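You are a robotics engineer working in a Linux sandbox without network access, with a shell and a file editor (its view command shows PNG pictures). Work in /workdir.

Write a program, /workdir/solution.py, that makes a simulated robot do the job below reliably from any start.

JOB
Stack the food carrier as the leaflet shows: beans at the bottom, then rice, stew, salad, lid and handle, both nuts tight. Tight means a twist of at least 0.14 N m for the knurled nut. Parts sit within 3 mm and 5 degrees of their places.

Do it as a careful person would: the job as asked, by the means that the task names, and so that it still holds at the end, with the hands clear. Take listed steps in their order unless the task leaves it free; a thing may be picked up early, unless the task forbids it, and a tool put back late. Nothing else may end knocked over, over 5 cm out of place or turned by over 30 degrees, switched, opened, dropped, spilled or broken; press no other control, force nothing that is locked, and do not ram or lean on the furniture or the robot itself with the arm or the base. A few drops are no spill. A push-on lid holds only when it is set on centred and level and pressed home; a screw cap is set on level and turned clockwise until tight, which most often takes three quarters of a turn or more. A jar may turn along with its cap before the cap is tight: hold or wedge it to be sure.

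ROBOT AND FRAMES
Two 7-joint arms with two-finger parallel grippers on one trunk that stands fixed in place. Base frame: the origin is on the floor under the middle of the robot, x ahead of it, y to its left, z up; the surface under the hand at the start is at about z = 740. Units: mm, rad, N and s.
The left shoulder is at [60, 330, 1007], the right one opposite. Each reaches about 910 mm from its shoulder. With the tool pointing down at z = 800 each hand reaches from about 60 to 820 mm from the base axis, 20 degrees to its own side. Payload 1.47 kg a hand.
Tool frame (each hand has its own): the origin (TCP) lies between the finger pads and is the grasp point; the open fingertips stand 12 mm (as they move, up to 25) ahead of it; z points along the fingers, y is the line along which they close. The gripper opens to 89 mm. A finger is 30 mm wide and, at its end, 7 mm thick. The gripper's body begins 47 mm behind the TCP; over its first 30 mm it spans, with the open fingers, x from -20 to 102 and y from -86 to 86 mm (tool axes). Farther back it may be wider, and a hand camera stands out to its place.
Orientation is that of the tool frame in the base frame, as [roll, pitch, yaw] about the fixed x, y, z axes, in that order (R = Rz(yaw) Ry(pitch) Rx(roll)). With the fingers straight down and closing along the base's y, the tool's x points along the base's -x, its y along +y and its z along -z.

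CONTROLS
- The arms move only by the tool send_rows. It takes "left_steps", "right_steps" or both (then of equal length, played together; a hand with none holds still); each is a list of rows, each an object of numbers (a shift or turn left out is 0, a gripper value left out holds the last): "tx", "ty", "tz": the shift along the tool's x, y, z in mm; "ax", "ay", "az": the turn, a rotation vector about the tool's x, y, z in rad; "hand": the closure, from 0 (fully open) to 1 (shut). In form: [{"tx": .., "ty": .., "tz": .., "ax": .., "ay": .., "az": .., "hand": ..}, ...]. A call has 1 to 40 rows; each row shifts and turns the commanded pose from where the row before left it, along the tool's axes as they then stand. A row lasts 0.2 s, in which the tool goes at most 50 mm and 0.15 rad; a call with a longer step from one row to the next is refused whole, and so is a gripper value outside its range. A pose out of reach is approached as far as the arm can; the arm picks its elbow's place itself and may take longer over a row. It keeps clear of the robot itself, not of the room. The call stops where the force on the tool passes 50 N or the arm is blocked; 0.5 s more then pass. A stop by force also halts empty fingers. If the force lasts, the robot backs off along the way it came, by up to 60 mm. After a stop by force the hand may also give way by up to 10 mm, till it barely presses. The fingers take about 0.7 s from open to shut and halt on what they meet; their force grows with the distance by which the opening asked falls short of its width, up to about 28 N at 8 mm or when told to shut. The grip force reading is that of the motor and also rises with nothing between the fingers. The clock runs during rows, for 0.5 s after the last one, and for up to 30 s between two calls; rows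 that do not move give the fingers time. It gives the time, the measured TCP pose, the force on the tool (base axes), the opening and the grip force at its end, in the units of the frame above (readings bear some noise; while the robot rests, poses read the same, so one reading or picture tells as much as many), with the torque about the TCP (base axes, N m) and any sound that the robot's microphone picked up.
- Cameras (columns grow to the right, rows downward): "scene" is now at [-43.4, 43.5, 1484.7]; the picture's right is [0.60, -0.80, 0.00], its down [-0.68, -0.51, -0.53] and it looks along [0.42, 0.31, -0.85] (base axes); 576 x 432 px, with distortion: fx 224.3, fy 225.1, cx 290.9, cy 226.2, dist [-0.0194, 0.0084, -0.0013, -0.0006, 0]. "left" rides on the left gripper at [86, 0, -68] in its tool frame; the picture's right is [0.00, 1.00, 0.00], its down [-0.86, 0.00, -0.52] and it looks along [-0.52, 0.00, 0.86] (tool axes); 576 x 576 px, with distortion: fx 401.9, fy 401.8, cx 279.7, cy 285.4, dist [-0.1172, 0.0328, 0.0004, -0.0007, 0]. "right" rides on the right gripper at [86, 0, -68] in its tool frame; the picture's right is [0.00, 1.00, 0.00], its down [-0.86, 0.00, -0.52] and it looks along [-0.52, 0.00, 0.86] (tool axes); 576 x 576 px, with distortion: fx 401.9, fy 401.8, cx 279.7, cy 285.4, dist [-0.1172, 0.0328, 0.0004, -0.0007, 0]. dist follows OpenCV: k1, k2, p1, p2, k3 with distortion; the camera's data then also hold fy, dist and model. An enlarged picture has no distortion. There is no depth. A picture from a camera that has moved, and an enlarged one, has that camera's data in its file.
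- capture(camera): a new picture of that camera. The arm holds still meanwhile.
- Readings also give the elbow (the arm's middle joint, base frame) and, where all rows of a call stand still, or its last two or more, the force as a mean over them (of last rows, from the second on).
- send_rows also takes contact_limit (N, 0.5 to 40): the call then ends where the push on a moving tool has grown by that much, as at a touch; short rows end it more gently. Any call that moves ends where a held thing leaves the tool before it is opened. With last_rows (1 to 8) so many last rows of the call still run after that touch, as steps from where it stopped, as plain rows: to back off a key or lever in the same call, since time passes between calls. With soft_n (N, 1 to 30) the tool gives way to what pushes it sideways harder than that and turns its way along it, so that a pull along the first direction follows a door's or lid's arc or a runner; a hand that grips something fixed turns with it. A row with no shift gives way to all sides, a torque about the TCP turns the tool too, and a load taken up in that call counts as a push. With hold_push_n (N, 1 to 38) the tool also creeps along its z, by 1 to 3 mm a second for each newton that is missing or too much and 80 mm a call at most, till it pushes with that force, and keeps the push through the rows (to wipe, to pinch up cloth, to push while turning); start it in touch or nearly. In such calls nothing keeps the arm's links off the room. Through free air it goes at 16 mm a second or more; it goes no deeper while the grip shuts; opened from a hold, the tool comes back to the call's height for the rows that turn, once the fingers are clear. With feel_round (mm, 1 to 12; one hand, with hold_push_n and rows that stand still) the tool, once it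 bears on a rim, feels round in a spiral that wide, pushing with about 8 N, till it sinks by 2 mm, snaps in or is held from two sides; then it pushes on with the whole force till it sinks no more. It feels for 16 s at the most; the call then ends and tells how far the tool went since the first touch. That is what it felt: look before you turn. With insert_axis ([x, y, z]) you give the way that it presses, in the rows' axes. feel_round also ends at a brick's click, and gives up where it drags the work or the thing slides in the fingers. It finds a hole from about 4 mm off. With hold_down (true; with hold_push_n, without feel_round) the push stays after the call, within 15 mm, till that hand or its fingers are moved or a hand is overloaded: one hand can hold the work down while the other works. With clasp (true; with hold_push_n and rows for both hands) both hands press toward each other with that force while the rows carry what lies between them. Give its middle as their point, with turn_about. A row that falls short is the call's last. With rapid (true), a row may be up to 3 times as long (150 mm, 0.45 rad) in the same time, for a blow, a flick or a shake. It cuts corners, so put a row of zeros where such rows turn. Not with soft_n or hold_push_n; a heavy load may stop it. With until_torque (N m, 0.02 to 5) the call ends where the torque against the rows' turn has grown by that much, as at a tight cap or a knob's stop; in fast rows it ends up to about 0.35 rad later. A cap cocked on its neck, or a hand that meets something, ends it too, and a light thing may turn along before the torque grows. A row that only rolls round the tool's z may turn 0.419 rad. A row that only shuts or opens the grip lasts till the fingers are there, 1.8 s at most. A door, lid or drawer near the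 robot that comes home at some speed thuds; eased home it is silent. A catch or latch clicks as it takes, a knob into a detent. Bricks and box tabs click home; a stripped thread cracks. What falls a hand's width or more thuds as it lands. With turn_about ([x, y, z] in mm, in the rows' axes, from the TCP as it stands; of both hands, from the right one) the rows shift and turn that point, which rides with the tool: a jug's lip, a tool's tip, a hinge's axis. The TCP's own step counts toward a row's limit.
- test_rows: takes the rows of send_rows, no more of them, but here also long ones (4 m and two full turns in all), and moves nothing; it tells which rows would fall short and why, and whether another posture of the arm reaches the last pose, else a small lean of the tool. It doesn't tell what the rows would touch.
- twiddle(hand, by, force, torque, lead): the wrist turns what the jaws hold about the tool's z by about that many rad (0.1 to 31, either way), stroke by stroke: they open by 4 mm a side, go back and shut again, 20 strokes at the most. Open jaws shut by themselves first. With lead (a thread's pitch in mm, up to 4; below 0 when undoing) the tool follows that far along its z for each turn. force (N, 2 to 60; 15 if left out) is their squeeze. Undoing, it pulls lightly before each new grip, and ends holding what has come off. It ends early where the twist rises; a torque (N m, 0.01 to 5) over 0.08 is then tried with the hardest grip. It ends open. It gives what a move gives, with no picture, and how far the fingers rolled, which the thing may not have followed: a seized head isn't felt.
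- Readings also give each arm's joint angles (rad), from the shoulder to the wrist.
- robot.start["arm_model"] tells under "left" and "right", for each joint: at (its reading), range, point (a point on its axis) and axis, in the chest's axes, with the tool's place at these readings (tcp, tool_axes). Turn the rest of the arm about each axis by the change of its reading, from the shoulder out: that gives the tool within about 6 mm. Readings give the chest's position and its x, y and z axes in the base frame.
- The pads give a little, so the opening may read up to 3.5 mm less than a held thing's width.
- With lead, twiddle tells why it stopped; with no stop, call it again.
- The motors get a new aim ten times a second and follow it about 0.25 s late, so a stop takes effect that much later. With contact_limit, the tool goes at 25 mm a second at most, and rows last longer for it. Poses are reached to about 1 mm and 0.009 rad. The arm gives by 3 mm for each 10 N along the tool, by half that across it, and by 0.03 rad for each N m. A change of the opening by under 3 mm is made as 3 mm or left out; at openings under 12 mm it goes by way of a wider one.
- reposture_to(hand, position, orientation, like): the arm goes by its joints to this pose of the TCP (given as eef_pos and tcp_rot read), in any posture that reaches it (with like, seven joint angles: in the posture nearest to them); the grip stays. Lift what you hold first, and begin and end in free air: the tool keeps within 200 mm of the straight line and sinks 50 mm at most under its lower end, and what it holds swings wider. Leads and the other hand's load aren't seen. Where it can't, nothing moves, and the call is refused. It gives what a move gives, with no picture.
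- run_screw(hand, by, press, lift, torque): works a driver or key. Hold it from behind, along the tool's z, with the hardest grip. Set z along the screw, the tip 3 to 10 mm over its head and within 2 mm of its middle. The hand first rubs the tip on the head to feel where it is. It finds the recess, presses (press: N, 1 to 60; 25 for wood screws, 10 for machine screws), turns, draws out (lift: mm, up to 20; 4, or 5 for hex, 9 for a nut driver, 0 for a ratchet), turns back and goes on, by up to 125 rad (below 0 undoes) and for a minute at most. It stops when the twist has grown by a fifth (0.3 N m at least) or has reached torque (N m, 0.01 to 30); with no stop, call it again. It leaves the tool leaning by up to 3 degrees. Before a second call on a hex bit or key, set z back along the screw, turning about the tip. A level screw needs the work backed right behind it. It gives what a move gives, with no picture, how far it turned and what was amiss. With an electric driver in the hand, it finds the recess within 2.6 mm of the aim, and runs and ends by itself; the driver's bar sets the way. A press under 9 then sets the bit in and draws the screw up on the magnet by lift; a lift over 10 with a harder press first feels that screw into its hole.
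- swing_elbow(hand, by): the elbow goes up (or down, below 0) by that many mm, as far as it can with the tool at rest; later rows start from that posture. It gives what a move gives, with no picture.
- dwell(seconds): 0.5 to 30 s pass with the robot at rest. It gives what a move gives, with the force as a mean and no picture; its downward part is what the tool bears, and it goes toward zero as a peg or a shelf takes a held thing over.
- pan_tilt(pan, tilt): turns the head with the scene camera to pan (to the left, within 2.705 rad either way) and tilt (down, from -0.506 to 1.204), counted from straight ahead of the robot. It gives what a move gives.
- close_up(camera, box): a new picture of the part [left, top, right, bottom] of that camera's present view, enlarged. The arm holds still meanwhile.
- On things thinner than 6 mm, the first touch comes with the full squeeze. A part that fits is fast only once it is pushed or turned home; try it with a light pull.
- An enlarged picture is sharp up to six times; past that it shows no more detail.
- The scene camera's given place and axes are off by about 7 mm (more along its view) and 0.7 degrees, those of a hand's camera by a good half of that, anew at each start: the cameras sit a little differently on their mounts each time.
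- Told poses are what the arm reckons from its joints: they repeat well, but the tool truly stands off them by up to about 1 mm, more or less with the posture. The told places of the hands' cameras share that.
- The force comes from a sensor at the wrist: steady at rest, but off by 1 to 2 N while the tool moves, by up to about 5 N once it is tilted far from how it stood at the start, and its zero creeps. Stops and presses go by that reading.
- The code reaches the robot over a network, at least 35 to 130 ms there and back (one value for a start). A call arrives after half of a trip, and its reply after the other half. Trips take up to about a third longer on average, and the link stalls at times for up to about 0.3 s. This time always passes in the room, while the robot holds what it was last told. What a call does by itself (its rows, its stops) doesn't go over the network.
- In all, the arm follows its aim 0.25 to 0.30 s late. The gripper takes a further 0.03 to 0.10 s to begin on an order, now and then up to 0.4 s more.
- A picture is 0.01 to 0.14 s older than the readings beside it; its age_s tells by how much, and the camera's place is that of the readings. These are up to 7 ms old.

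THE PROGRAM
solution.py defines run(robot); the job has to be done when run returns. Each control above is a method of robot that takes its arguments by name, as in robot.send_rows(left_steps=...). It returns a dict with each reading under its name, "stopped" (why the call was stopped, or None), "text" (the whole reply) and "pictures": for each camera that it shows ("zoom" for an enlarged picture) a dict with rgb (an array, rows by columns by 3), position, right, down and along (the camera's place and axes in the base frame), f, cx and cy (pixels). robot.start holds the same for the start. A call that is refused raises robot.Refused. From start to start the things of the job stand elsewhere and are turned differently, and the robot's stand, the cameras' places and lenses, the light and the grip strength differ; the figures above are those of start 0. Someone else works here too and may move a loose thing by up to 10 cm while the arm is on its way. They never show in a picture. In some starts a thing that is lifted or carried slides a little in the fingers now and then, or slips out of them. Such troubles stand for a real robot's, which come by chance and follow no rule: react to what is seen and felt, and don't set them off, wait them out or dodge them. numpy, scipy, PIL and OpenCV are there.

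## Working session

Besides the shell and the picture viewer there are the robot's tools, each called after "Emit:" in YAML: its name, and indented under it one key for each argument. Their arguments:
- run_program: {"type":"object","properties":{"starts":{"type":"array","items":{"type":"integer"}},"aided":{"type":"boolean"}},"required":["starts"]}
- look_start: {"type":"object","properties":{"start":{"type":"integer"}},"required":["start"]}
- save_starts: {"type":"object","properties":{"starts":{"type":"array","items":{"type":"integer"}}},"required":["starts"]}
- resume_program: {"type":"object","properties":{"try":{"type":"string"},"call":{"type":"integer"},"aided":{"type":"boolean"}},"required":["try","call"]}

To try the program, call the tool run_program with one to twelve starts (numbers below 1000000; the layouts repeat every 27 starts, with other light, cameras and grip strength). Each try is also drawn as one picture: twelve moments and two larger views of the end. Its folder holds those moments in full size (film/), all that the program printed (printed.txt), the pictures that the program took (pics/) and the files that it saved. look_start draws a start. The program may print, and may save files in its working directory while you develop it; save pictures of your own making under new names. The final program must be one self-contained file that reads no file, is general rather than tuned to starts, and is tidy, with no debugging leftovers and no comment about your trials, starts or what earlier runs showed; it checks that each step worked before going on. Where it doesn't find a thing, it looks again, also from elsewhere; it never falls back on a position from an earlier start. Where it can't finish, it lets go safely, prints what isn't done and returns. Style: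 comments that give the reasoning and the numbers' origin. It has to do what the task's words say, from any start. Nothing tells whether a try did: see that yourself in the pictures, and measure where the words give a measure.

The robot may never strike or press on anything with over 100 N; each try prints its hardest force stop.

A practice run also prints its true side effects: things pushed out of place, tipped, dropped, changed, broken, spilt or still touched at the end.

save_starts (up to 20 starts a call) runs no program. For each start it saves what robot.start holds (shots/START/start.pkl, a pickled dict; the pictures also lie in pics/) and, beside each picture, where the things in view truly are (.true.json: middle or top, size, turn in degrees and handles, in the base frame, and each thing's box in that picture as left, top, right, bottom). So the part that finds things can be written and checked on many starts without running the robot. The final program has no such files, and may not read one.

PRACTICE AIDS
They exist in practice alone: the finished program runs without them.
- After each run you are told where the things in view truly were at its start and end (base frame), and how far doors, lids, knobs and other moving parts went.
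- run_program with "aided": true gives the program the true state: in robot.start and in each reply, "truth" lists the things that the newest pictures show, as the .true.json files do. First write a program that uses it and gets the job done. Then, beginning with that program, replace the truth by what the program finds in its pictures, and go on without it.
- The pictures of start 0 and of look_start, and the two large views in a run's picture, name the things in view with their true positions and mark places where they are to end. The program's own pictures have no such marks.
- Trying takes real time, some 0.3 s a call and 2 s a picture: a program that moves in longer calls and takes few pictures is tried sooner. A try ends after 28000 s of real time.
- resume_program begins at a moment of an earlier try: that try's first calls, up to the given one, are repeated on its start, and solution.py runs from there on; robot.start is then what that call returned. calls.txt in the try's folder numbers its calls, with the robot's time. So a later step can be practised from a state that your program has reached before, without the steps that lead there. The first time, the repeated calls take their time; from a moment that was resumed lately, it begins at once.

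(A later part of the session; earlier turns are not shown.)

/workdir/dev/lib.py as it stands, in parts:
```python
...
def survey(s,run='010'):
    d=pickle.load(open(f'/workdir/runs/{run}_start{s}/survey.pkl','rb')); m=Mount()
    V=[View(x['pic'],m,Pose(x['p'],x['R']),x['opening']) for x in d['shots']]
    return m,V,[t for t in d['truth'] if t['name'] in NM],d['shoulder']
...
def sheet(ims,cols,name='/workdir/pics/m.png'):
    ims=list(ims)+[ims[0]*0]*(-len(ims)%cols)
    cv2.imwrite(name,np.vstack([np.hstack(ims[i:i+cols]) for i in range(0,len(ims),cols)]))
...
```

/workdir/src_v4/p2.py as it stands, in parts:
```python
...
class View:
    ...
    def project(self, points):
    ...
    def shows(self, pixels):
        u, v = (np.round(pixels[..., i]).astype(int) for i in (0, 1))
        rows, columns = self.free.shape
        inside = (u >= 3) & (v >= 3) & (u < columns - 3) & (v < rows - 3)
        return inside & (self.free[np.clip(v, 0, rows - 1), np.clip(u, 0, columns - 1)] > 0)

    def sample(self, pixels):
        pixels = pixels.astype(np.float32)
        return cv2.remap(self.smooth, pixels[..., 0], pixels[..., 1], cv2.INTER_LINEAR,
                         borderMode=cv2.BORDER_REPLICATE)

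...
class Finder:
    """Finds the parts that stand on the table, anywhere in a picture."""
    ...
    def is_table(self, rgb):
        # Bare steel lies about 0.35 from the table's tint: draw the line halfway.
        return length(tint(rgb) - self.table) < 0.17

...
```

Emit:
run_program:
  starts: [110,111,113,114,115,116,117,118,119,120,121,122]
  aided: true

```text
start 110: the program ran to its end; ended at 657 s after 430 calls; force stops 0; side effects: none; picture: runs/030_start110/film.png
truly, at the start (base frame, mm): carrier frame middle [539.0, 533.0, 843.0], turned 17.0 degrees; black bean pan middle [425.0, 303.0, 763.0], turned -92.0 degrees; white rice pan middle [561.0, 736.0, 763.0], turned -101.0 degrees; red stew pan middle [385.0, 728.0, 763.0], turned -96.0 degrees; green salad pan middle [575.0, 314.0, 763.0], turned -89.0 degrees; carrier lid middle [563.0, 971.0, 751.0], turned -49.0 degrees; carrying handle middle [362.0, 513.0, 764.0], turned 99.0 degrees; knurled nut middle [375.0, 178.0, 748.0], turned -27.0 degrees; knurled nut middle [583.0, 84.0, 748.0], turned 111.0 degrees; food carrier leaflet middle [763.0, 557.0, 873.0], turned -90.0 degrees
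truly, at the end (base frame, mm): carrier frame middle [539.0, 533.0, 843.0], turned 16.0 degrees; black bean pan middle [539.0, 533.0, 768.0], turned 17.0 degrees; white rice pan middle [539.0, 533.0, 808.0], turned -164.0 degrees; red stew pan middle [539.0, 533.0, 848.0], turned -164.0 degrees; green salad pan middle [540.0, 533.0, 888.0], turned 16.0 degrees; carrier lid middle [539.0, 533.0, 916.0], turned -79.0 degrees; carrying handle middle [539.0, 534.0, 952.0], turned 16.0 degrees; knurled nut middle [470.0, 512.0, 942.0], turned 23.0 degrees; knurled nut middle [608.0, 553.0, 942.0], turned 158.0 degrees
[430] The carrier is stacked and both nuts are tight.

start 111: the program ran to its end; ended at 707 s after 486 calls; force stops 0; side effects: none; picture: runs/030_start111/film.png
truly, at the start (base frame, mm): carrier frame middle [660.0, 397.0, 843.0], turned -83.0 degrees; black bean pan middle [543.0, 154.0, 763.0], turned -173.0 degrees; white rice pan middle [711.0, 623.0, 763.0], turned -87.0 degrees; red stew pan middle [533.0, 642.0, 763.0], turned -87.0 degrees; green salad pan middle [716.0, 173.0, 763.0], turned 96.0 degrees; carrier lid middle [646.0, 839.0, 751.0], turned 40.0 degrees; carrying handle middle [518.0, 335.0, 764.0], turned 62.0 degrees; knurled nut middle [552.0, 17.0, 748.0], turned -107.0 degrees; knurled nut middle [777.0, 5.0, 748.0], turned -112.0 degrees
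truly, at the end (base frame, mm): carrier frame middle [660.0, 395.0, 843.0], turned -83.0 degrees; black bean pan middle [660.0, 395.0, 768.0], turned -83.0 degrees; white rice pan middle [661.0, 395.0, 808.0], turned -84.0 degrees; red stew pan middle [661.0, 394.0, 848.0], turned -84.0 degrees; green salad pan middle [661.0, 395.0, 888.0], turned 97.0 degrees; carrier lid middle [659.0, 395.0, 916.0], turned -42.0 degrees; carrying handle middle [660.0, 395.0, 952.0], turned 97.0 degrees; knurled nut middle [652.0, 467.0, 942.0], turned -62.0 degrees; knurled nut middle [668.0, 324.0, 942.0], turned -88.0 degrees
[58] rice: stopped in row 5 (left hand): the held thing left the tool
[73] rice: stopped in row 5 (left hand): the held thing left the tool
[175] lid: stopped in row 11 (left hand): the held thing left the tool
[218] handle: stopped in row 6 (left hand): the held thing left the tool
[486] The carrier is stacked and both nuts are tight.

start 113: the program ran to its end; ended at 630 s after 436 calls; force stops 0; side effects: none; picture: runs/030_start113/film.png
truly, at the start (base frame, mm): carrier frame middle [700.0, 376.0, 843.0], turned -79.0 degrees; black bean pan middle [543.0, 82.0, 763.0], turned 166.0 degrees; white rice pan middle [723.0, 580.0, 763.0], turned -81.0 degrees; red stew pan middle [538.0, 639.0, 763.0], turned -50.0 degrees; green salad pan middle [714.0, 169.0, 763.0], turned -88.0 degrees; carrier lid middle [771.0, 788.0, 751.0], turned 2.0 degrees; carrying handle middle [530.0, 325.0, 764.0], turned -114.0 degrees; knurled nut middle [681.0, -26.0, 748.0], turned 105.0 degrees; knurled nut middle [743.0, -77.0, 748.0], turned -142.0 degrees
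truly, at the end (base frame, mm): carrier frame middle [698.0, 378.0, 843.0], turned -79.0 degrees; black bean pan middle [699.0, 377.0, 768.0], turned -79.0 degrees; white rice pan middle [698.0, 377.0, 808.0], turned -79.0 degrees; red stew pan middle [698.0, 377.0, 848.0], turned -79.0 degrees; green salad pan middle [698.0, 377.0, 888.0], turned -79.0 degrees; carrier lid middle [698.0, 377.0, 916.0], turned 20.0 degrees; carrying handle middle [698.0, 378.0, 952.0], turned -79.0 degrees; knurled nut middle [712.0, 307.0, 942.0], turned 133.0 degrees; knurled nut middle [684.0, 448.0, 942.0], turned -9.0 degrees
[436] The carrier is stacked and both nuts are tight.

start 114: the program ran to its end; ended at 723 s after 495 calls; force stops 0; side effects: none; picture: runs/030_start114/film.png
truly, at the start (base frame, mm): carrier frame middle [579.0, 486.0, 843.0], turned -42.0 degrees; black bean pan middle [427.0, 140.0, 763.0], turned 106.0 degrees; white rice pan middle [615.0, 694.0, 763.0], turned -87.0 degrees; red stew pan middle [430.0, 723.0, 763.0], turned 113.0 degrees; green salad pan middle [598.0, 217.0, 763.0], turned -89.0 degrees; carrier lid middle [653.0, 901.0, 751.0], turned -66.0 degrees; carrying handle middle [438.0, 496.0, 764.0], turned -94.0 degrees; knurled nut middle [536.0, 84.0, 748.0], turned -8.0 degrees; knurled nut middle [601.0, 54.0, 748.0], turned -141.0 degrees
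truly, at the end (base frame, mm): carrier frame middle [581.0, 488.0, 843.0], turned -41.0 degrees; black bean pan middle [581.0, 488.0, 768.0], turned -42.0 degrees; white rice pan middle [580.0, 489.0, 808.0], turned 139.0 degrees; red stew pan middle [580.0, 489.0, 848.0], turned -41.0 degrees; green salad pan middle [580.0, 488.0, 888.0], turned -41.0 degrees; carrier lid middle [581.0, 487.0, 916.0], turned -93.0 degrees; carrying handle middle [581.0, 488.0, 952.0], turned 139.0 degrees; knurled nut middle [635.0, 441.0, 942.0], turned 29.0 degrees
[47] beans: it doesn't sit in its place
[75] beans: it doesn't sit in its place
[495] The carrier is stacked and both nuts are tight.

start 115: the program ran to its end; ended at 622 s after 427 calls; force stops 0; side effects: none; picture: runs/030_start115/film.png
truly, at the start (base frame, mm): carrier frame middle [546.0, 496.0, 843.0], turned -88.0 degrees; black bean pan middle [445.0, 256.0, 763.0], turned 171.0 degrees; white rice pan middle [610.0, 695.0, 763.0], turned -90.0 degrees; red stew pan middle [422.0, 805.0, 763.0], turned -117.0 degrees; green salad pan middle [610.0, 265.0, 763.0], turned -90.0 degrees; carrier lid middle [640.0, 915.0, 751.0], turned 123.0 degrees; carrying handle middle [410.0, 449.0, 764.0], turned 60.0 degrees; knurled nut middle [593.0, 128.0, 748.0], turned -33.0 degrees; knurled nut middle [690.0, 20.0, 748.0], turned -120.0 degrees
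truly, at the end (base frame, mm): carrier frame middle [546.0, 496.0, 843.0], turned -89.0 degrees; black bean pan middle [548.0, 495.0, 768.0], turned -89.0 degrees; white rice pan middle [547.0, 498.0, 808.0], turned -89.0 degrees; red stew pan middle [547.0, 496.0, 848.0], turned -89.0 degrees; green salad pan middle [547.0, 496.0, 888.0], turned -89.0 degrees; carrier lid middle [547.0, 496.0, 916.0], turned 141.0 degrees; carrying handle middle [546.0, 496.0, 952.0], turned -89.0 degrees; knurled nut middle [547.0, 424.0, 942.0], turned -3.0 degrees
[427] The carrier is stacked and both nuts are tight.

start 116: the program ran to its end; ended at 644 s after 445 calls; force stops 0; side effects: none; picture: runs/030_start116/film.png
truly, at the start (base frame, mm): carrier frame middle [652.0, 371.0, 843.0], turned 93.0 degrees; black bean pan middle [560.0, 146.0, 763.0], turned 89.0 degrees; white rice pan middle [727.0, 577.0, 763.0], turned -96.0 degrees; red stew pan middle [557.0, 636.0, 763.0], turned -82.0 degrees; green salad pan middle [709.0, 174.0, 763.0], turned -84.0 degrees; carrier lid middle [639.0, 830.0, 751.0], turned 45.0 degrees; carrying handle middle [530.0, 386.0, 764.0], turned -99.0 degrees; knurled nut middle [609.0, -37.0, 748.0], turned -144.0 degrees; knurled nut middle [742.0, 51.0, 748.0], turned -90.0 degrees
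truly, at the end (base frame, mm): carrier frame middle [651.0, 371.0, 843.0], turned 92.0 degrees; black bean pan middle [651.0, 370.0, 768.0], turned 92.0 degrees; white rice pan middle [651.0, 371.0, 808.0], turned -88.0 degrees; red stew pan middle [652.0, 370.0, 848.0], turned -88.0 degrees; green salad pan middle [652.0, 370.0, 888.0], turned -88.0 degrees; carrier lid middle [652.0, 371.0, 916.0], turned 54.0 degrees; carrying handle middle [651.0, 371.0, 952.0], turned -88.0 degrees; knurled nut middle [654.0, 299.0, 942.0], turned -112.0 degrees; knurled nut middle [649.0, 443.0, 942.0], turned -59.0 degrees
[445] The carrier is stacked and both nuts are tight.

start 117: the program ran to its end; ended at 629 s after 441 calls; force stops 0; side effects: none; picture: runs/030_start117/film.png
truly, at the start (base frame, mm): carrier frame middle [607.0, 401.0, 843.0], turned 2.0 degrees; black bean pan middle [477.0, 188.0, 763.0], turned -92.0 degrees; white rice pan middle [676.0, 649.0, 763.0], turned -83.0 degrees; red stew pan middle [485.0, 672.0, 763.0], turned -129.0 degrees; green salad pan middle [671.0, 233.0, 763.0], turned -85.0 degrees; carrier lid middle [531.0, 852.0, 751.0], turned 178.0 degrees; carrying handle middle [464.0, 393.0, 764.0], turned 97.0 degrees; knurled nut middle [582.0, 109.0, 748.0], turned -45.0 degrees; knurled nut middle [662.0, -13.0, 748.0], turned 175.0 degrees
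truly, at the end (base frame, mm): carrier frame middle [607.0, 401.0, 843.0], turned 3.0 degrees; black bean pan middle [606.0, 400.0, 768.0], turned 3.0 degrees; white rice pan middle [607.0, 402.0, 808.0], turned -177.0 degrees; red stew pan middle [607.0, 401.0, 848.0], turned -177.0 degrees; green salad pan middle [608.0, 402.0, 888.0], turned 3.0 degrees; carrier lid middle [606.0, 402.0, 916.0], turned 138.0 degrees; carrying handle middle [606.0, 401.0, 952.0], turned 2.0 degrees; knurled nut middle [535.0, 398.0, 942.0], turned -8.0 degrees; knurled nut middle [679.0, 405.0, 942.0], turned -148.0 degrees
[117] salad: it has slid in the fingers
[441] The carrier is stacked and both nuts are tight.

start 118: the program ran to its end; ended at 647 s after 451 calls; force stops 0; side effects: none; picture: runs/030_start118/film.png
truly, at the start (base frame, mm): carrier frame middle [703.0, 447.0, 843.0], turned -75.0 degrees; black bean pan middle [526.0, 191.0, 763.0], turned 101.0 degrees; white rice pan middle [704.0, 657.0, 763.0], turned -86.0 degrees; red stew pan middle [560.0, 796.0, 763.0], turned -90.0 degrees; green salad pan middle [701.0, 213.0, 763.0], turned -92.0 degrees; carrier lid middle [724.0, 849.0, 751.0], turned 133.0 degrees; carrying handle middle [506.0, 474.0, 764.0], turned -74.0 degrees; knurled nut middle [752.0, -11.0, 748.0], turned 130.0 degrees; knurled nut middle [719.0, 80.0, 748.0], turned -130.0 degrees
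truly, at the end (base frame, mm): carrier frame middle [703.0, 445.0, 843.0], turned -76.0 degrees; black bean pan middle [703.0, 444.0, 768.0], turned 104.0 degrees; white rice pan middle [704.0, 445.0, 808.0], turned -76.0 degrees; red stew pan middle [703.0, 446.0, 848.0], turned -76.0 degrees; green salad pan middle [703.0, 445.0, 888.0], turned -75.0 degrees; carrier lid middle [703.0, 444.0, 916.0], turned 59.0 degrees; carrying handle middle [703.0, 446.0, 952.0], turned -75.0 degrees; knurled nut middle [721.0, 375.0, 942.0], turned 166.0 degrees; knurled nut middle [685.0, 515.0, 942.0], turned -91.0 degrees
[337] nut 2: it isn't where it was
[451] The carrier is stacked and both nuts are tight.

start 119: the program ran to its end; ended at 692 s after 456 calls; force stops 0; side effects: none; picture: runs/030_start119/film.png
truly, at the start (base frame, mm): carrier frame middle [692.0, 372.0, 843.0], turned -82.0 degrees; black bean pan middle [505.0, 133.0, 763.0], turned 121.0 degrees; white rice pan middle [715.0, 598.0, 763.0], turned -82.0 degrees; red stew pan middle [563.0, 640.0, 763.0], turned -84.0 degrees; green salad pan middle [704.0, 177.0, 763.0], turned -92.0 degrees; carrier lid middle [794.0, 793.0, 751.0], turned -24.0 degrees; carrying handle middle [559.0, 443.0, 764.0], turned -97.0 degrees; knurled nut middle [531.0, -26.0, 748.0], turned -110.0 degrees; knurled nut middle [715.0, 6.0, 748.0], turned 163.0 degrees
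truly, at the end (base frame, mm): carrier frame middle [691.0, 373.0, 843.0], turned -82.0 degrees; black bean pan middle [692.0, 374.0, 768.0], turned 98.0 degrees; white rice pan middle [692.0, 374.0, 808.0], turned -82.0 degrees; red stew pan middle [692.0, 373.0, 848.0], turned -82.0 degrees; green salad pan middle [691.0, 373.0, 888.0], turned -81.0 degrees; carrier lid middle [691.0, 374.0, 916.0], turned -98.0 degrees; carrying handle middle [692.0, 373.0, 952.0], turned 98.0 degrees; knurled nut middle [702.0, 302.0, 942.0], turned -77.0 degrees; knurled nut middle [681.0, 445.0, 942.0], turned -68.0 degrees
[115] salad: the fingers didn't close on it
[456] The carrier is stacked and both nuts are tight.

start 120: the program ran to its end; ended at 632 s after 442 calls; force stops 0; side effects: none; picture: runs/030_start120/film.png
truly, at the start (base frame, mm): carrier frame middle [710.0, 313.0, 843.0], turned 110.0 degrees; black bean pan middle [535.0, 132.0, 763.0], turned -97.0 degrees; white rice pan middle [714.0, 542.0, 763.0], turned -77.0 degrees; red stew pan middle [543.0, 621.0, 763.0], turned -86.0 degrees; green salad pan middle [694.0, 109.0, 763.0], turned -92.0 degrees; carrier lid middle [730.0, 743.0, 751.0], turned 24.0 degrees; carrying handle middle [550.0, 369.0, 764.0], turned -117.0 degrees; knurled nut middle [682.0, -14.0, 748.0], turned 66.0 degrees; knurled nut middle [763.0, -52.0, 748.0], turned 43.0 degrees
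truly, at the end (base frame, mm): carrier frame middle [703.0, 314.0, 843.0], turned 110.0 degrees; black bean pan middle [701.0, 314.0, 768.0], turned -70.0 degrees; white rice pan middle [703.0, 314.0, 808.0], turned -70.0 degrees; red stew pan middle [703.0, 313.0, 848.0], turned 110.0 degrees; green salad pan middle [703.0, 314.0, 888.0], turned -70.0 degrees; carrier lid middle [702.0, 314.0, 916.0], turned -55.0 degrees; carrying handle middle [703.0, 313.0, 952.0], turned 110.0 degrees; knurled nut middle [678.0, 381.0, 942.0], turned 100.0 degrees; knurled nut middle [727.0, 246.0, 942.0], turned 20.0 degrees
[442] The carrier is stacked and both nuts are tight.

start 121: the program ran to its end; ended at 691 s after 455 calls; force stops 0; side effects: none; picture: runs/030_start121/film.png
truly, at the start (base frame, mm): carrier frame middle [683.0, 377.0, 843.0], turned -2.0 degrees; black bean pan middle [545.0, 134.0, 763.0], turned 80.0 degrees; white rice pan middle [723.0, 588.0, 763.0], turned -86.0 degrees; red stew pan middle [545.0, 601.0, 763.0], turned 87.0 degrees; green salad pan middle [714.0, 192.0, 763.0], turned 85.0 degrees; carrier lid middle [684.0, 854.0, 751.0], turned -43.0 degrees; carrying handle middle [517.0, 373.0, 764.0], turned -79.0 degrees; knurled nut middle [656.0, 68.0, 748.0], turned -174.0 degrees; knurled nut middle [681.0, -39.0, 748.0], turned -3.0 degrees
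truly, at the end (base frame, mm): carrier frame middle [656.0, 375.0, 843.0], turned -1.0 degrees; black bean pan middle [655.0, 374.0, 768.0], turned 179.0 degrees; white rice pan middle [657.0, 375.0, 808.0], turned 179.0 degrees; red stew pan middle [656.0, 375.0, 848.0], turned -2.0 degrees; green salad pan middle [656.0, 375.0, 888.0], turned 179.0 degrees; carrier lid middle [655.0, 375.0, 916.0], turned -79.0 degrees; carrying handle middle [656.0, 375.0, 952.0], turned -2.0 degrees; knurled nut middle [585.0, 376.0, 942.0], turned -145.0 degrees; knurled nut middle [728.0, 373.0, 942.0], turned 31.0 degrees
[455] The carrier is stacked and both nuts are tight.

start 122: the program ran to its end; ended at 879 s after 451 calls; force stops 0; side effects: lc handle on the floor; picture: runs/030_start122/film.png
truly, at the start (base frame, mm): carrier frame middle [678.0, 321.0, 843.0], turned -95.0 degrees; black bean pan middle [540.0, 10.0, 763.0], turned 111.0 degrees; white rice pan middle [735.0, 525.0, 763.0], turned -91.0 degrees; red stew pan middle [573.0, 564.0, 763.0], turned -86.0 degrees; green salad pan middle [728.0, 91.0, 763.0], turned -90.0 degrees; carrier lid middle [609.0, 805.0, 751.0], turned -161.0 degrees; carrying handle middle [517.0, 320.0, 764.0], turned -87.0 degrees; knurled nut middle [719.0, -165.0, 748.0], turned 29.0 degrees; knurled nut middle [860.0, 39.0, 748.0], turned -159.0 degrees
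truly, at the end (base frame, mm): carrier frame middle [678.0, 321.0, 843.0], turned -95.0 degrees; black bean pan middle [678.0, 321.0, 768.0], turned 85.0 degrees; white rice pan middle [678.0, 320.0, 808.0], turned -95.0 degrees; red stew pan middle [679.0, 321.0, 848.0], turned -95.0 degrees; green salad pan middle [679.0, 321.0, 888.0], turned -95.0 degrees; carrier lid middle [679.0, 322.0, 916.0], turned 107.0 degrees; carrying handle middle [184.0, 314.0, 10.0], turned -173.0 degrees; knurled nut middle [719.0, -165.0, 748.0], turned 29.0 degrees; knurled nut middle [860.0, 39.0, 748.0], turned -159.0 degrees
[32] beans: it has slid in the fingers
[113] stew: stopped in row 6 (left hand): the held thing left the tool
[187] lid: stopped in row 16 (left hand): the held thing left the tool
[230] handle: stopped in row 33 (left hand): the held thing left the tool
[254] handle: it is nowhere to be seen
[278] handle: it is nowhere to be seen
[302] handle: it is nowhere to be seen
[326] handle: it is nowhere to be seen
[352] handle: it is nowhere to be seen
[376] handle: it is nowhere to be seen
[400] handle: it is nowhere to be seen
[426] handle: it is nowhere to be seen
[450] handle: it is nowhere to be seen
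[451] Not done: handle, nut 1, nut 2
```

```bash
cd /workdir && f=runs/030_start122/log.txt; awk '{n=substr($0,2,3)+0} n>=219&&n<=233' $f | sed 's/ nut(.*//; s/J56 \[[^]]*\]//; s/beans(.*salad([^)]*)//' | grep -v "^.\{15\}fit find_tip"| cut -c1-220; echo ....; grep -E "fit inspect|frame True|rel|truth|PRINT|>> lower|contact_limit': 6" runs/030_start114/log.txt | awk '{n=substr($0,2,3)+0} n>=38&&n<=104' | sed 's/ rice(.*//; s/J56 \[[^]]*\]//' | cut -c1-160 | uniq -f3; echo ...; f=runs/030_start119/log.txt; awk '{n=substr($0,2,3)+0} n>=107&&n<=118' $f | sed 's/ lid(.*//; s/J56 \[[^]]*\]//; s/frame(.*stew([^)]*)//' | grep -v "^.\{15\}fit find_tip"| cut -c1-170
```

```text
[219   322]    frame True [678.39 320.47 740.  ] 85.3
[219   322]    fit inspect lid q0.97 s1.00 at [678.8 321.6 905.1] yaw-61.8 tilt0.3 d [ 0.4  1.1 -0.2] [ 0.   0.3 -0. ] ov94
[219   322] << inspect True
[219   322]    rel [ 1.13 -0.31 -0.18] 0.27708223025232837
[219   322] << assemble None
[219   322] >> assemble handle
[219   322] >> inspect handle
[219   322] << inspect False
[219   322] >> search handle
[219   322] >> pick handle
[220   326] send_rows 12  [517.5, 319.6, 988.9] J7 -1.443  F [-0.2, -0.1, -0.1] M [0.0, -0.01, 0.0] w 35.6 
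[221   326]    truth frame(678,321,740,y-95,t0)  lid(679,322,905,y107,t0) handle(517,320,740,y-87,t0)
[222   328] send_rows 5  [517.5, 319.7, 826.7] J7 -1.717  F [-0.2, 0.1, -0.4] M [-0.02, -0.02, 0.0] w 35.6 
[223   328]    truth frame(678,321,740,y-95,t0)  lid(679,322,905,y107,t0) handle(517,320,740,y-87,t0)
[223   328]    fit sight_part handle q0.92 s1.00 at [517.4 319.6 740. ] yaw92.9 tilt0.0 d [-0.1  0.4  0. ] [0. 0. 0.] ov95
[224   329] send_rows 2  [517.3, 319.6, 816.9] J7 -1.738  F [-0.2, 0.1, 0.0] M [-0.02, -0.02, 0.0] w 35.6 
[225   331] send_rows 6 {'contact_limit': 4.0} [517.5, 319.6, 787.2] J7 -1.803  F [-0.4, 0.0, -0.2] M [0.0, -0.03, 0.0] w 35.6 
[226   331] send_rows 1  [517.5, 319.6, 787.5] J7 -1.803  F [-0.5, 0.0, -0.1] M [0.0, -0.05, 0.0] w 35.6 
[227   332] send_rows 1  [517.5, 319.6, 787.5] J7 -1.803  F [-0.1, -0.1, -0.2] M [0.1, -0.03, -0.01] w 15.6 
[227   332] >> carry
[228   334] send_rows 5  [517.0, 320.1, 803.3] J7 -1.766  F [-0.1, -0.1, -2.1] M [0.02, 0.01, 0.0] w 15.6 
[229   334]    truth frame(678,321,740,y-95,t0)  lid(679,322,905,y107,t0) handle(517,320,756,y-87,t0)
[229   334]    fit see_load handle q0.89 s0.67 at [517.3 320.3 756. ] yaw92.9 tilt0.1 d [0.  0.1 0.1] [-0.1  0.1  0.1] ov96
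[230   341] send_rows 33  [535.9, 249.7, 1007.2] J7 1.641  F [-0.6, 0.2, 0.7] M [-0.04, -0.08, 0.01] w 0.0 row 33: the held thing left the tool; the commanded pose is now the measured one
[230   341] PRINT handle: stopped in row 33 (left hand): the held thing left the tool
[230   341] >> assemble handle
[230   341] >> inspect handle
[230   341] >> measure_rods
[231   345] send_rows 13  [653.4, 322.4, 1009.9] J7 -0.192  F [-0.1, 0.2, 0.1] M [-0.03, 0.0, -0.01] w 0.0 
[232   345]    truth frame(678,321,740,y-95,t0)  lid(679,322,905,y107,t0) handle(184,314,-6,y-173,t98)
[232   345]    fit measure_rods  q0.94 s1.00 at [678.5 320.5 740. ] yaw85.3 tilt0.0 d [0.1 0.  0. ] [ 0.  0. -0.] ov97
....
[ 39    71]    truth frame(580,486,740,y-41,t0) beans(579,486,885,y140,t1)
[ 41    80] send_rows 10 {'contact_limit': 6.0} [556.2, 437.1, 803.4] J7 -0.45  F [-0.2, -0.3, -2.4] M [-0.13, 0.04, -0.01] w 4.5 row 10: TOUCH; 
[ 45    86]    truth frame(580,487,740,y-41,t0) beans(580,488,745,y139,t0)
[ 47    86]    frame True [580.03 486.39 740.  ] 139.1
[ 47    86]    fit inspect beans q0.96 s1.00 at [580. 489. 745.] yaw138.8 tilt0.3 d [ 0.   2.6 -0. ] [ 0.3  0.  -0.3] ov28
[ 47    86] PRINT beans: it doesn't sit in its place
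[ 49    91]    truth frame(580,487,740,y-41,t0) beans(580,488,745,y139,t0)
[ 57   100]    truth frame(580,488,740,y-42,t0) beans(580,490,756,y138,t1)
[ 60   109]    truth frame(580,489,740,y-42,t0) beans(437,320,956,y-39,t1)
[ 62   113]    truth frame(580,489,740,y-42,t0) beans(608,513,961,y-40,t1)
[ 65   116]    truth frame(580,489,740,y-42,t0) beans(579,488,913,y-41,t0)
[ 65   116] >> lower 5.0
[ 67   120]    truth frame(580,489,740,y-42,t0) beans(579,488,890,y-41,t0)
[ 69   129] send_rows 10 {'contact_limit': 6.0} [556.6, 438.8, 802.7] J7 -0.599  F [0.5, -1.8, 0.0] M [-0.1, 0.18, -0.01] w 4.5 
[ 73   136]    truth frame(580,489,740,y-41,t0) beans(579,490,745,y-41,t0)
[ 75   136]    frame True [580.01 488.73 740.  ] 138.6
[ 75   136]    fit inspect beans q0.93 s1.00 at [579.9 491.1 744.8] yaw-40.8 tilt0.5 d [-0.1  2.4 -0.2] [ 0.5 -0.1  0.6] ov45
[ 75   136] PRINT beans: it doesn't sit in its place
[ 77   140]    truth frame(580,489,740,y-41,t0) beans(579,490,745,y-41,t0)
[ 85   149]    truth frame(580,489,740,y-41,t0) beans(581,490,757,y-40,t2)
[ 87   156]    truth frame(580,489,740,y-41,t0) beans(436,322,960,y-42,t0)
[ 89   158]    truth frame(580,489,740,y-41,t0) beans(558,460,961,y-42,t0)
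[ 92   161]    truth frame(580,489,740,y-41,t0) beans(581,490,912,y-42,t0)
[ 92   161] >> lower 5.0
[ 94   166]    truth frame(580,489,740,y-41,t0) beans(580,490,889,y-42,t1)
[ 96   175] send_rows 10 {'contact_limit': 6.0} [629.4, 517.9, 800.5] J7 -1.351  F [0.0, -0.4, -2.6] M [0.13, -0.2, -0.01] w 4.8 row 10: TOUCH; 
[100   183]    truth frame(580,489,740,y-41,t0) beans(581,489,745,y-42,t0)
[102   183]    frame True [580.69 489.53 740.  ] 139.0
[102   183]    fit inspect beans q0.94 s1.00 at [581.7 490.7 744.8] yaw-41.8 tilt0.4 d [ 1.   1.2 -0.2] [ 0.4 -0.1 -0.7] ov98
[102   183]    rel [ 0.04 -1.52 -0.19] 0.43641083607722025
[104   185]    truth frame(580,489,740,y-41,t0) beans(581,489,745,y-42,t0)
...
[107   183]    truth  salad(704,177,740,y-92,t0)
[108   185] send_rows 5  [649.9, 162.6, 832.6] J7 -0.738  F [0.2, 0.0, -0.3] M [0.0, 0.04, -0.01] w 26.9 
[109   185]    truth  salad(704,177,740,y-92,t0)
[109   185]    fit sight_part salad q0.96 s0.83 at [704.3 177.2 740. ] yaw87.8 tilt0.0 d [ 0.  -0.1 -0. ] [ 0.  0. -0.] ov47
[110   186] send_rows 2  [649.7, 161.7, 823.1] J7 -0.731  F [0.2, 0.2, -0.3] M [-0.03, 0.03, -0.01] w 26.9 
[111   188] send_rows 6 {'contact_limit': 4.0} [649.8, 161.7, 793.3] J7 -0.717  F [0.0, 0.1, -0.4] M [-0.01, 0.01, 0.0] w 26.9 
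[112   189] send_rows 1  [650.0, 161.8, 793.8] J7 -0.717  F [0.4, 0.2, -0.1] M [-0.03, 0.06, -0.01] w 26.9 
[113   190] send_rows 1  [650.0, 161.8, 793.8] J7 -0.714  F [0.3, 0.1, -0.4] M [0.0, 0.04, -0.01] w 0.0 
[113   190] >> let_go
[114   192] send_rows 1  [649.9, 161.8, 793.7] J7 -0.714  F [0.2, 0.1, -0.4] M [0.0, 0.04, 0.0] w 26.9 
[115   193] send_rows 4  [649.8, 162.0, 827.6] J7 -0.735  F [0.1, -0.2, -0.1] M [0.02, 0.01, -0.01] w 26.9 
[115   193] PRINT salad: the fingers didn't close on it
[115   193] >> assemble salad
[115   193] >> inspect salad
[115   193] >> measure_rods
[116   197] send_rows 17  [668.0, 368.7, 1009.9] J7 0.19  F [0.5, -0.1, 0.0] M [0.01, 0.07, -0.01] w 26.9 
[117   197]    truth  salad(741,90,740,y-96,t0)
[117   197]    fit measure_rods  q0.88 s1.00 at [692.5 372.3 740. ] yaw98.1 tilt0.0 d [-0.  -0.1  0. ] [ 0.   0.  -0.1] ov48
```

View /workdir/runs/030_start122/film.png

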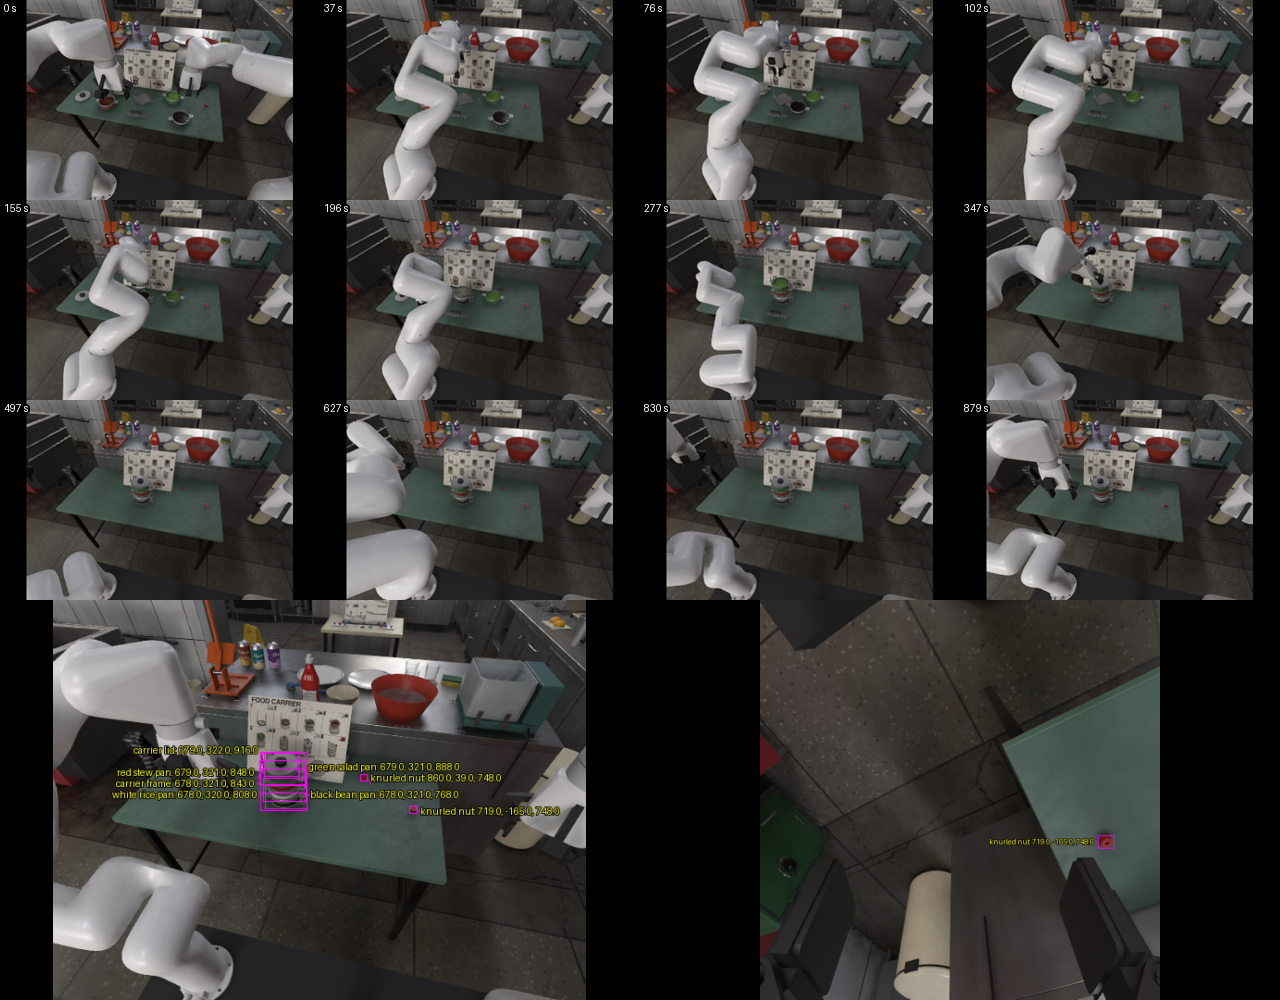

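```bash
cd /workdir && cat dev/slips.py; cat dev/lib.py | head -40; for r in 014 015 016 024 028 029 030; do python3 dev/slips.py $r; done 2>&1 | cut -c1-170 | tail -90
```

```text
import glob,re,sys
n=0
for f in sorted(glob.glob('/workdir/runs/0*_start*/log.txt')):
    r=f.split('/')[3]
    if int(r[:3])<int(sys.argv[1]) or '>> survey' not in open(f).read(): continue
    n+=1; part=stage=None; o=[]; last=None
    for l in open(f):
        m=re.search(r'>> (\w+) ?(.*)',l)
        if m:
            if m[1]=='assemble': part=m[2]
            elif m[1]!='measure_rods': stage=m[1]
        m=re.search(r'send_rows (\d+).*?\[([-\d.]+), ([-\d.]+), ([-\d.]+)\] J7',l)
        if m: last=float(m[4])
        if 'PRINT' in l and 'carrier is stacked' not in l:
            t=l.split('PRINT')[1]
            k='OUT' if 'left the tool' in t else 'slid' if 'slid' in t else 'mv' if 'where it was' in t else t.strip()[-28:].replace(' ','_')
            o.append(f"{part[:3] if part else ''}:{k}@{stage[:5]}{last:.0f}")
    print(r.replace('_start',' '),*o)
print(n)
import sys,pickle,time,glob,os; sys.path.insert(0,'/workdir')
exec(''.join(open(f).read() for f in sorted(glob.glob('/workdir/src/p*.py'))))
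np.set_printoptions(suppress=True,precision=2,linewidth=170)
NM={'black bean pan':'beans','white rice pan':'rice','red stew pan':'stew','green salad pan':'salad','carrier frame':'frame','carrier lid':'lid','carrying handle':'handle','knurled nut':'nut','food carrier leaflet':'leaflet'}
def tpose(t):
    n=NM[t['name']]; P=standing(t['centre'],np.radians(t['yaw'])+(np.pi/2 if n=='leaflet' else 0),t['foot_top_z'][0]); return P.shifted(-96.5*P.R[:,0]) if n=='leaflet' else P
def survey(s,run='010'):
    d=pickle.load(open(f'/workdir/runs/{run}_start{s}/survey.pkl','rb')); m=Mount()
    V=[View(x['pic'],m,Pose(x['p'],x['R']),x['opening']) for x in d['shots']]
    return m,V,[t for t in d['truth'] if t['name'] in NM],d['shoulder']
def draw(view,items,scale=1):
    im=cv2.resize(view.rgb[...,::-1].astype(np.uint8),None,fx=scale,fy=scale,interpolation=cv2.INTER_CUBIC)
    for ol,pose in items:
        px=view.project(pose.place(ol(pose.local(view.camera.p))[:,0]))
        for (u,v),ok in zip(px,view.shows(px)):
            if abs(u)<2000 and abs(v)<2000: cv2.circle(im,(int((u+.5)*scale),int((v+.5)*scale)),1,(0,255,255) if ok else (255,0,255),-1)
    return im
def sheet(ims,cols,name='/workdir/pics/m.png'):
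    ims=list(ims)+[ims[0]*0]*(-len(ims)%cols)
    cv2.imwrite(name,np.vstack([np.hstack(ims[i:i+cols]) for i in range(0,len(ims),cols)]))
def pmap(f,xs):
    from multiprocessing import Pool
    cv2.setNumThreads(1)
    with Pool(2) as p:
        for o in p.imap(f,xs): print(o)
import re,json
def looks(run):
    """[(call, picture dict, tool, opening, truth line, following log lines)] from a run's log and pics"""
    L=open(f'/workdir/runs/{run}/log.txt').read().split('\n'); pics=sorted(glob.glob(f'/workdir/runs/{run}/pics/*_left.png'))[1:]
    calls=[int(l.split()[0]) for l in open(f'/workdir/runs/{run}/calls.txt') if 'capture' in l]
    out=[]; by={}
    for l in L:
        m=re.match(r'\[ *(\d+) ',l)
        if m: by.setdefault(int(m[1]),[]).append(l)
    for c,f in zip(calls,pics):
        w=[re.search(r' w ([\d.]+)',l) for k in range(c) for l in by.get(k,[])]; w=float([x for x in w if x][-1][1])
        out.append(dict(call=c,file=f,opening=w,lines=by.get(c,[])))
    m=[l for l in L if '] mount' in l][0]; v=re.findall(r'\[([-\d. e]+)\]',m)[1:3]
    err=np.r_[np.array(v[0].split(),float),np.array(v[1].split(),float)/1000]
    return out,err
028 100 lid:mv@pick815
028 78
028 79 ste:OUT@carry812 lid:OUT@carry795 lid:OUT@carry974 lid:OUT@carry872 nut:e_arm_doesn't_get_to_its_aim@pick1021
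028 80 lid:mv@pick816 han:OUT@carry908
028 81 lid:OUT@carry791 han:OUT@carry912 han:slid@carry1009
028 82
028 85 ste:OUT@carry812
028 93 ric:mv@pick833 lid:OUT@carry797 lid:slid@carry796
028 94 bea:OUT@carry941
028 95 ric:OUT@carry1088 sal:mv@pick834 lid:OUT@carry794
029 58 bea:_it_doesn't_sit_in_its_place@inspe1009 ric:_it_doesn't_sit_in_its_place@inspe1010 ste:_it_doesn't_sit_in_its_place@inspe1010 sal:_it_doesn't_sit_in_its_place@i
029 70 bea:_it_doesn't_sit_in_its_place@inspe1010 ric:_it_doesn't_sit_in_its_place@inspe1011 ste:_it_doesn't_sit_in_its_place@inspe1010 sal:mv@pick834 sal:_it_doesn't_sit
029 80 bea:mv@pick834 bea:OUT@carry812 bea:_it_doesn't_sit_in_its_place@inspe1010 bea:mv@sight1017 ric:_it_doesn't_sit_in_its_place@inspe1010 ste:_it_doesn't_sit_in_its_p
029 82 bea:_it_doesn't_sit_in_its_place@inspe1010 ric:_it_doesn't_sit_in_its_place@inspe1010 ste:_it_doesn't_sit_in_its_place@inspe1010 sal:_it_doesn't_sit_in_its_place@i
029 94 bea:mv@pick834 bea:_it_doesn't_sit_in_its_place@inspe1010 ric:_it_doesn't_sit_in_its_place@inspe1010 ste:_it_doesn't_sit_in_its_place@inspe1009 sal:_it_doesn't_sit
029 95 bea:_it_doesn't_sit_in_its_place@inspe1011 bea:mv@sight1018 ric:_it_doesn't_sit_in_its_place@inspe1009 ric:mv@sight1018 ste:_it_doesn't_sit_in_its_place@inspe1011 
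030 110
030 111 ric:OUT@carry909 ric:OUT@carry811 lid:OUT@carry795 han:OUT@carry813
030 113
030 114 bea:_it_doesn't_sit_in_its_place@inspe1010 bea:_it_doesn't_sit_in_its_place@inspe1010
030 115
030 116
030 117 sal:slid@carry810
030 118 nut:mv@pick807
030 119 sal:e_fingers_didn't_close_on_it@let_g828
030 120
030 121
030 122 bea:slid@carry1016 ste:OUT@carry812 lid:OUT@carry792 han:OUT@carry1007 han:le:_it_is_nowhere_to_be_seen@searc1120 han:le:_it_is_nowhere_to_be_seen@searc1121 han:l
37
028 100 lid:mv@pick815
028 78
028 79 ste:OUT@carry812 lid:OUT@carry795 lid:OUT@carry974 lid:OUT@carry872 nut:e_arm_doesn't_get_to_its_aim@pick1021
028 80 lid:mv@pick816 han:OUT@carry908
028 81 lid:OUT@carry791 han:OUT@carry912 han:slid@carry1009
028 82
028 85 ste:OUT@carry812
028 93 ric:mv@pick833 lid:OUT@carry797 lid:slid@carry796
028 94 bea:OUT@carry941
028 95 ric:OUT@carry1088 sal:mv@pick834 lid:OUT@carry794
029 58 bea:_it_doesn't_sit_in_its_place@inspe1009 ric:_it_doesn't_sit_in_its_place@inspe1010 ste:_it_doesn't_sit_in_its_place@inspe1010 sal:_it_doesn't_sit_in_its_place@i
029 70 bea:_it_doesn't_sit_in_its_place@inspe1010 ric:_it_doesn't_sit_in_its_place@inspe1011 ste:_it_doesn't_sit_in_its_place@inspe1010 sal:mv@pick834 sal:_it_doesn't_sit
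029 80 bea:mv@pick834 bea:OUT@carry812 bea:_it_doesn't_sit_in_its_place@inspe1010 bea:mv@sight1017 ric:_it_doesn't_sit_in_its_place@inspe1010 ste:_it_doesn't_sit_in_its_p
029 82 bea:_it_doesn't_sit_in_its_place@inspe1010 ric:_it_doesn't_sit_in_its_place@inspe1010 ste:_it_doesn't_sit_in_its_place@inspe1010 sal:_it_doesn't_sit_in_its_place@i
029 94 bea:mv@pick834 bea:_it_doesn't_sit_in_its_place@inspe1010 ric:_it_doesn't_sit_in_its_place@inspe1010 ste:_it_doesn't_sit_in_its_place@inspe1009 sal:_it_doesn't_sit
029 95 bea:_it_doesn't_sit_in_its_place@inspe1011 bea:mv@sight1018 ric:_it_doesn't_sit_in_its_place@inspe1009 ric:mv@sight1018 ste:_it_doesn't_sit_in_its_place@inspe1011 
030 110
030 111 ric:OUT@carry909 ric:OUT@carry811 lid:OUT@carry795 han:OUT@carry813
030 113
030 114 bea:_it_doesn't_sit_in_its_place@inspe1010 bea:_it_doesn't_sit_in_its_place@inspe1010
030 115
030 116
030 117 sal:slid@carry810
030 118 nut:mv@pick807
030 119 sal:e_fingers_didn't_close_on_it@let_g828
030 120
030 121
030 122 bea:slid@carry1016 ste:OUT@carry812 lid:OUT@carry792 han:OUT@carry1007 han:le:_it_is_nowhere_to_be_seen@searc1120 han:le:_it_is_nowhere_to_be_seen@searc1121 han:l
28
029 58 bea:_it_doesn't_sit_in_its_place@inspe1009 ric:_it_doesn't_sit_in_its_place@inspe1010 ste:_it_doesn't_sit_in_its_place@inspe1010 sal:_it_doesn't_sit_in_its_place@i
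029 70 bea:_it_doesn't_sit_in_its_place@inspe1010 ric:_it_doesn't_sit_in_its_place@inspe1011 ste:_it_doesn't_sit_in_its_place@inspe1010 sal:mv@pick834 sal:_it_doesn't_sit
029 80 bea:mv@pick834 bea:OUT@carry812 bea:_it_doesn't_sit_in_its_place@inspe1010 bea:mv@sight1017 ric:_it_doesn't_sit_in_its_place@inspe1010 ste:_it_doesn't_sit_in_its_p
029 82 bea:_it_doesn't_sit_in_its_place@inspe1010 ric:_it_doesn't_sit_in_its_place@inspe1010 ste:_it_doesn't_sit_in_its_place@inspe1010 sal:_it_doesn't_sit_in_its_place@i
029 94 bea:mv@pick834 bea:_it_doesn't_sit_in_its_place@inspe1010 ric:_it_doesn't_sit_in_its_place@inspe1010 ste:_it_doesn't_sit_in_its_place@inspe1009 sal:_it_doesn't_sit
029 95 bea:_it_doesn't_sit_in_its_place@inspe1011 bea:mv@sight1018 ric:_it_doesn't_sit_in_its_place@inspe1009 ric:mv@sight1018 ste:_it_doesn't_sit_in_its_place@inspe1011 
030 110
030 111 ric:OUT@carry909 ric:OUT@carry811 lid:OUT@carry795 han:OUT@carry813
030 113
030 114 bea:_it_doesn't_sit_in_its_place@inspe1010 bea:_it_doesn't_sit_in_its_place@inspe1010
030 115
030 116
030 117 sal:slid@carry810
030 118 nut:mv@pick807
030 119 sal:e_fingers_didn't_close_on_it@let_g828
030 120
030 121
030 122 bea:slid@carry1016 ste:OUT@carry812 lid:OUT@carry792 han:OUT@carry1007 han:le:_it_is_nowhere_to_be_seen@searc1120 han:le:_it_is_nowhere_to_be_seen@searc1121 han:l
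18
030 110
030 111 ric:OUT@carry909 ric:OUT@carry811 lid:OUT@carry795 han:OUT@carry813
030 113
030 114 bea:_it_doesn't_sit_in_its_place@inspe1010 bea:_it_doesn't_sit_in_its_place@inspe1010
030 115
030 116
030 117 sal:slid@carry810
030 118 nut:mv@pick807
030 119 sal:e_fingers_didn't_close_on_it@let_g828
030 120
030 121
030 122 bea:slid@carry1016 ste:OUT@carry812 lid:OUT@carry792 han:OUT@carry1007 han:le:_it_is_nowhere_to_be_seen@searc1120 han:le:_it_is_nowhere_to_be_seen@searc1121 han:l
12
```

```bash
cd /workdir/dev && cat > t12.py <<'EOF'
from lib import *
ims=[]
for s in range(0,12,1):
    m,V,T,sh=survey(s); f=Finder(V[:3],sh)
    x,y=np.meshgrid(np.arange(150,1150,4.),np.arange(1300,-500,-4.),indexing='ij'); P=np.stack([x,y,0*x+740],-1)
    tab=np.zeros(x.shape); seen=np.zeros(x.shape)
    for v in V[:3]:
        px=v.project(P); ok=v.shows(px); t=f.is_table(v.sample(px)); tab+=ok*t; seen+=ok
    im=np.zeros(x.shape+(3,),np.uint8); im[seen>0]=60; im[tab>0]=(90,160,90)
    pts=np.float32([t['centre'][:2] for t in T if 'leaflet' not in t['name']]); h=cv2.convexHull(pts)[:,0]
    q=lambda p:(int((1300-p[1])/4),int((p[0]-150)/4))
    cv2.polylines(im,[np.array([q(p) for p in h])],True,(0,255,255))
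    for t in T: cv2.circle(im,q(t['centre']),4,(0,0,255) if 'frame' in t['name'] else (255,255,255),-1)
    ims.append(im[::-1])
sheet(ims,3)
EOF
python3 t12.py
```

```text
(no output)
```

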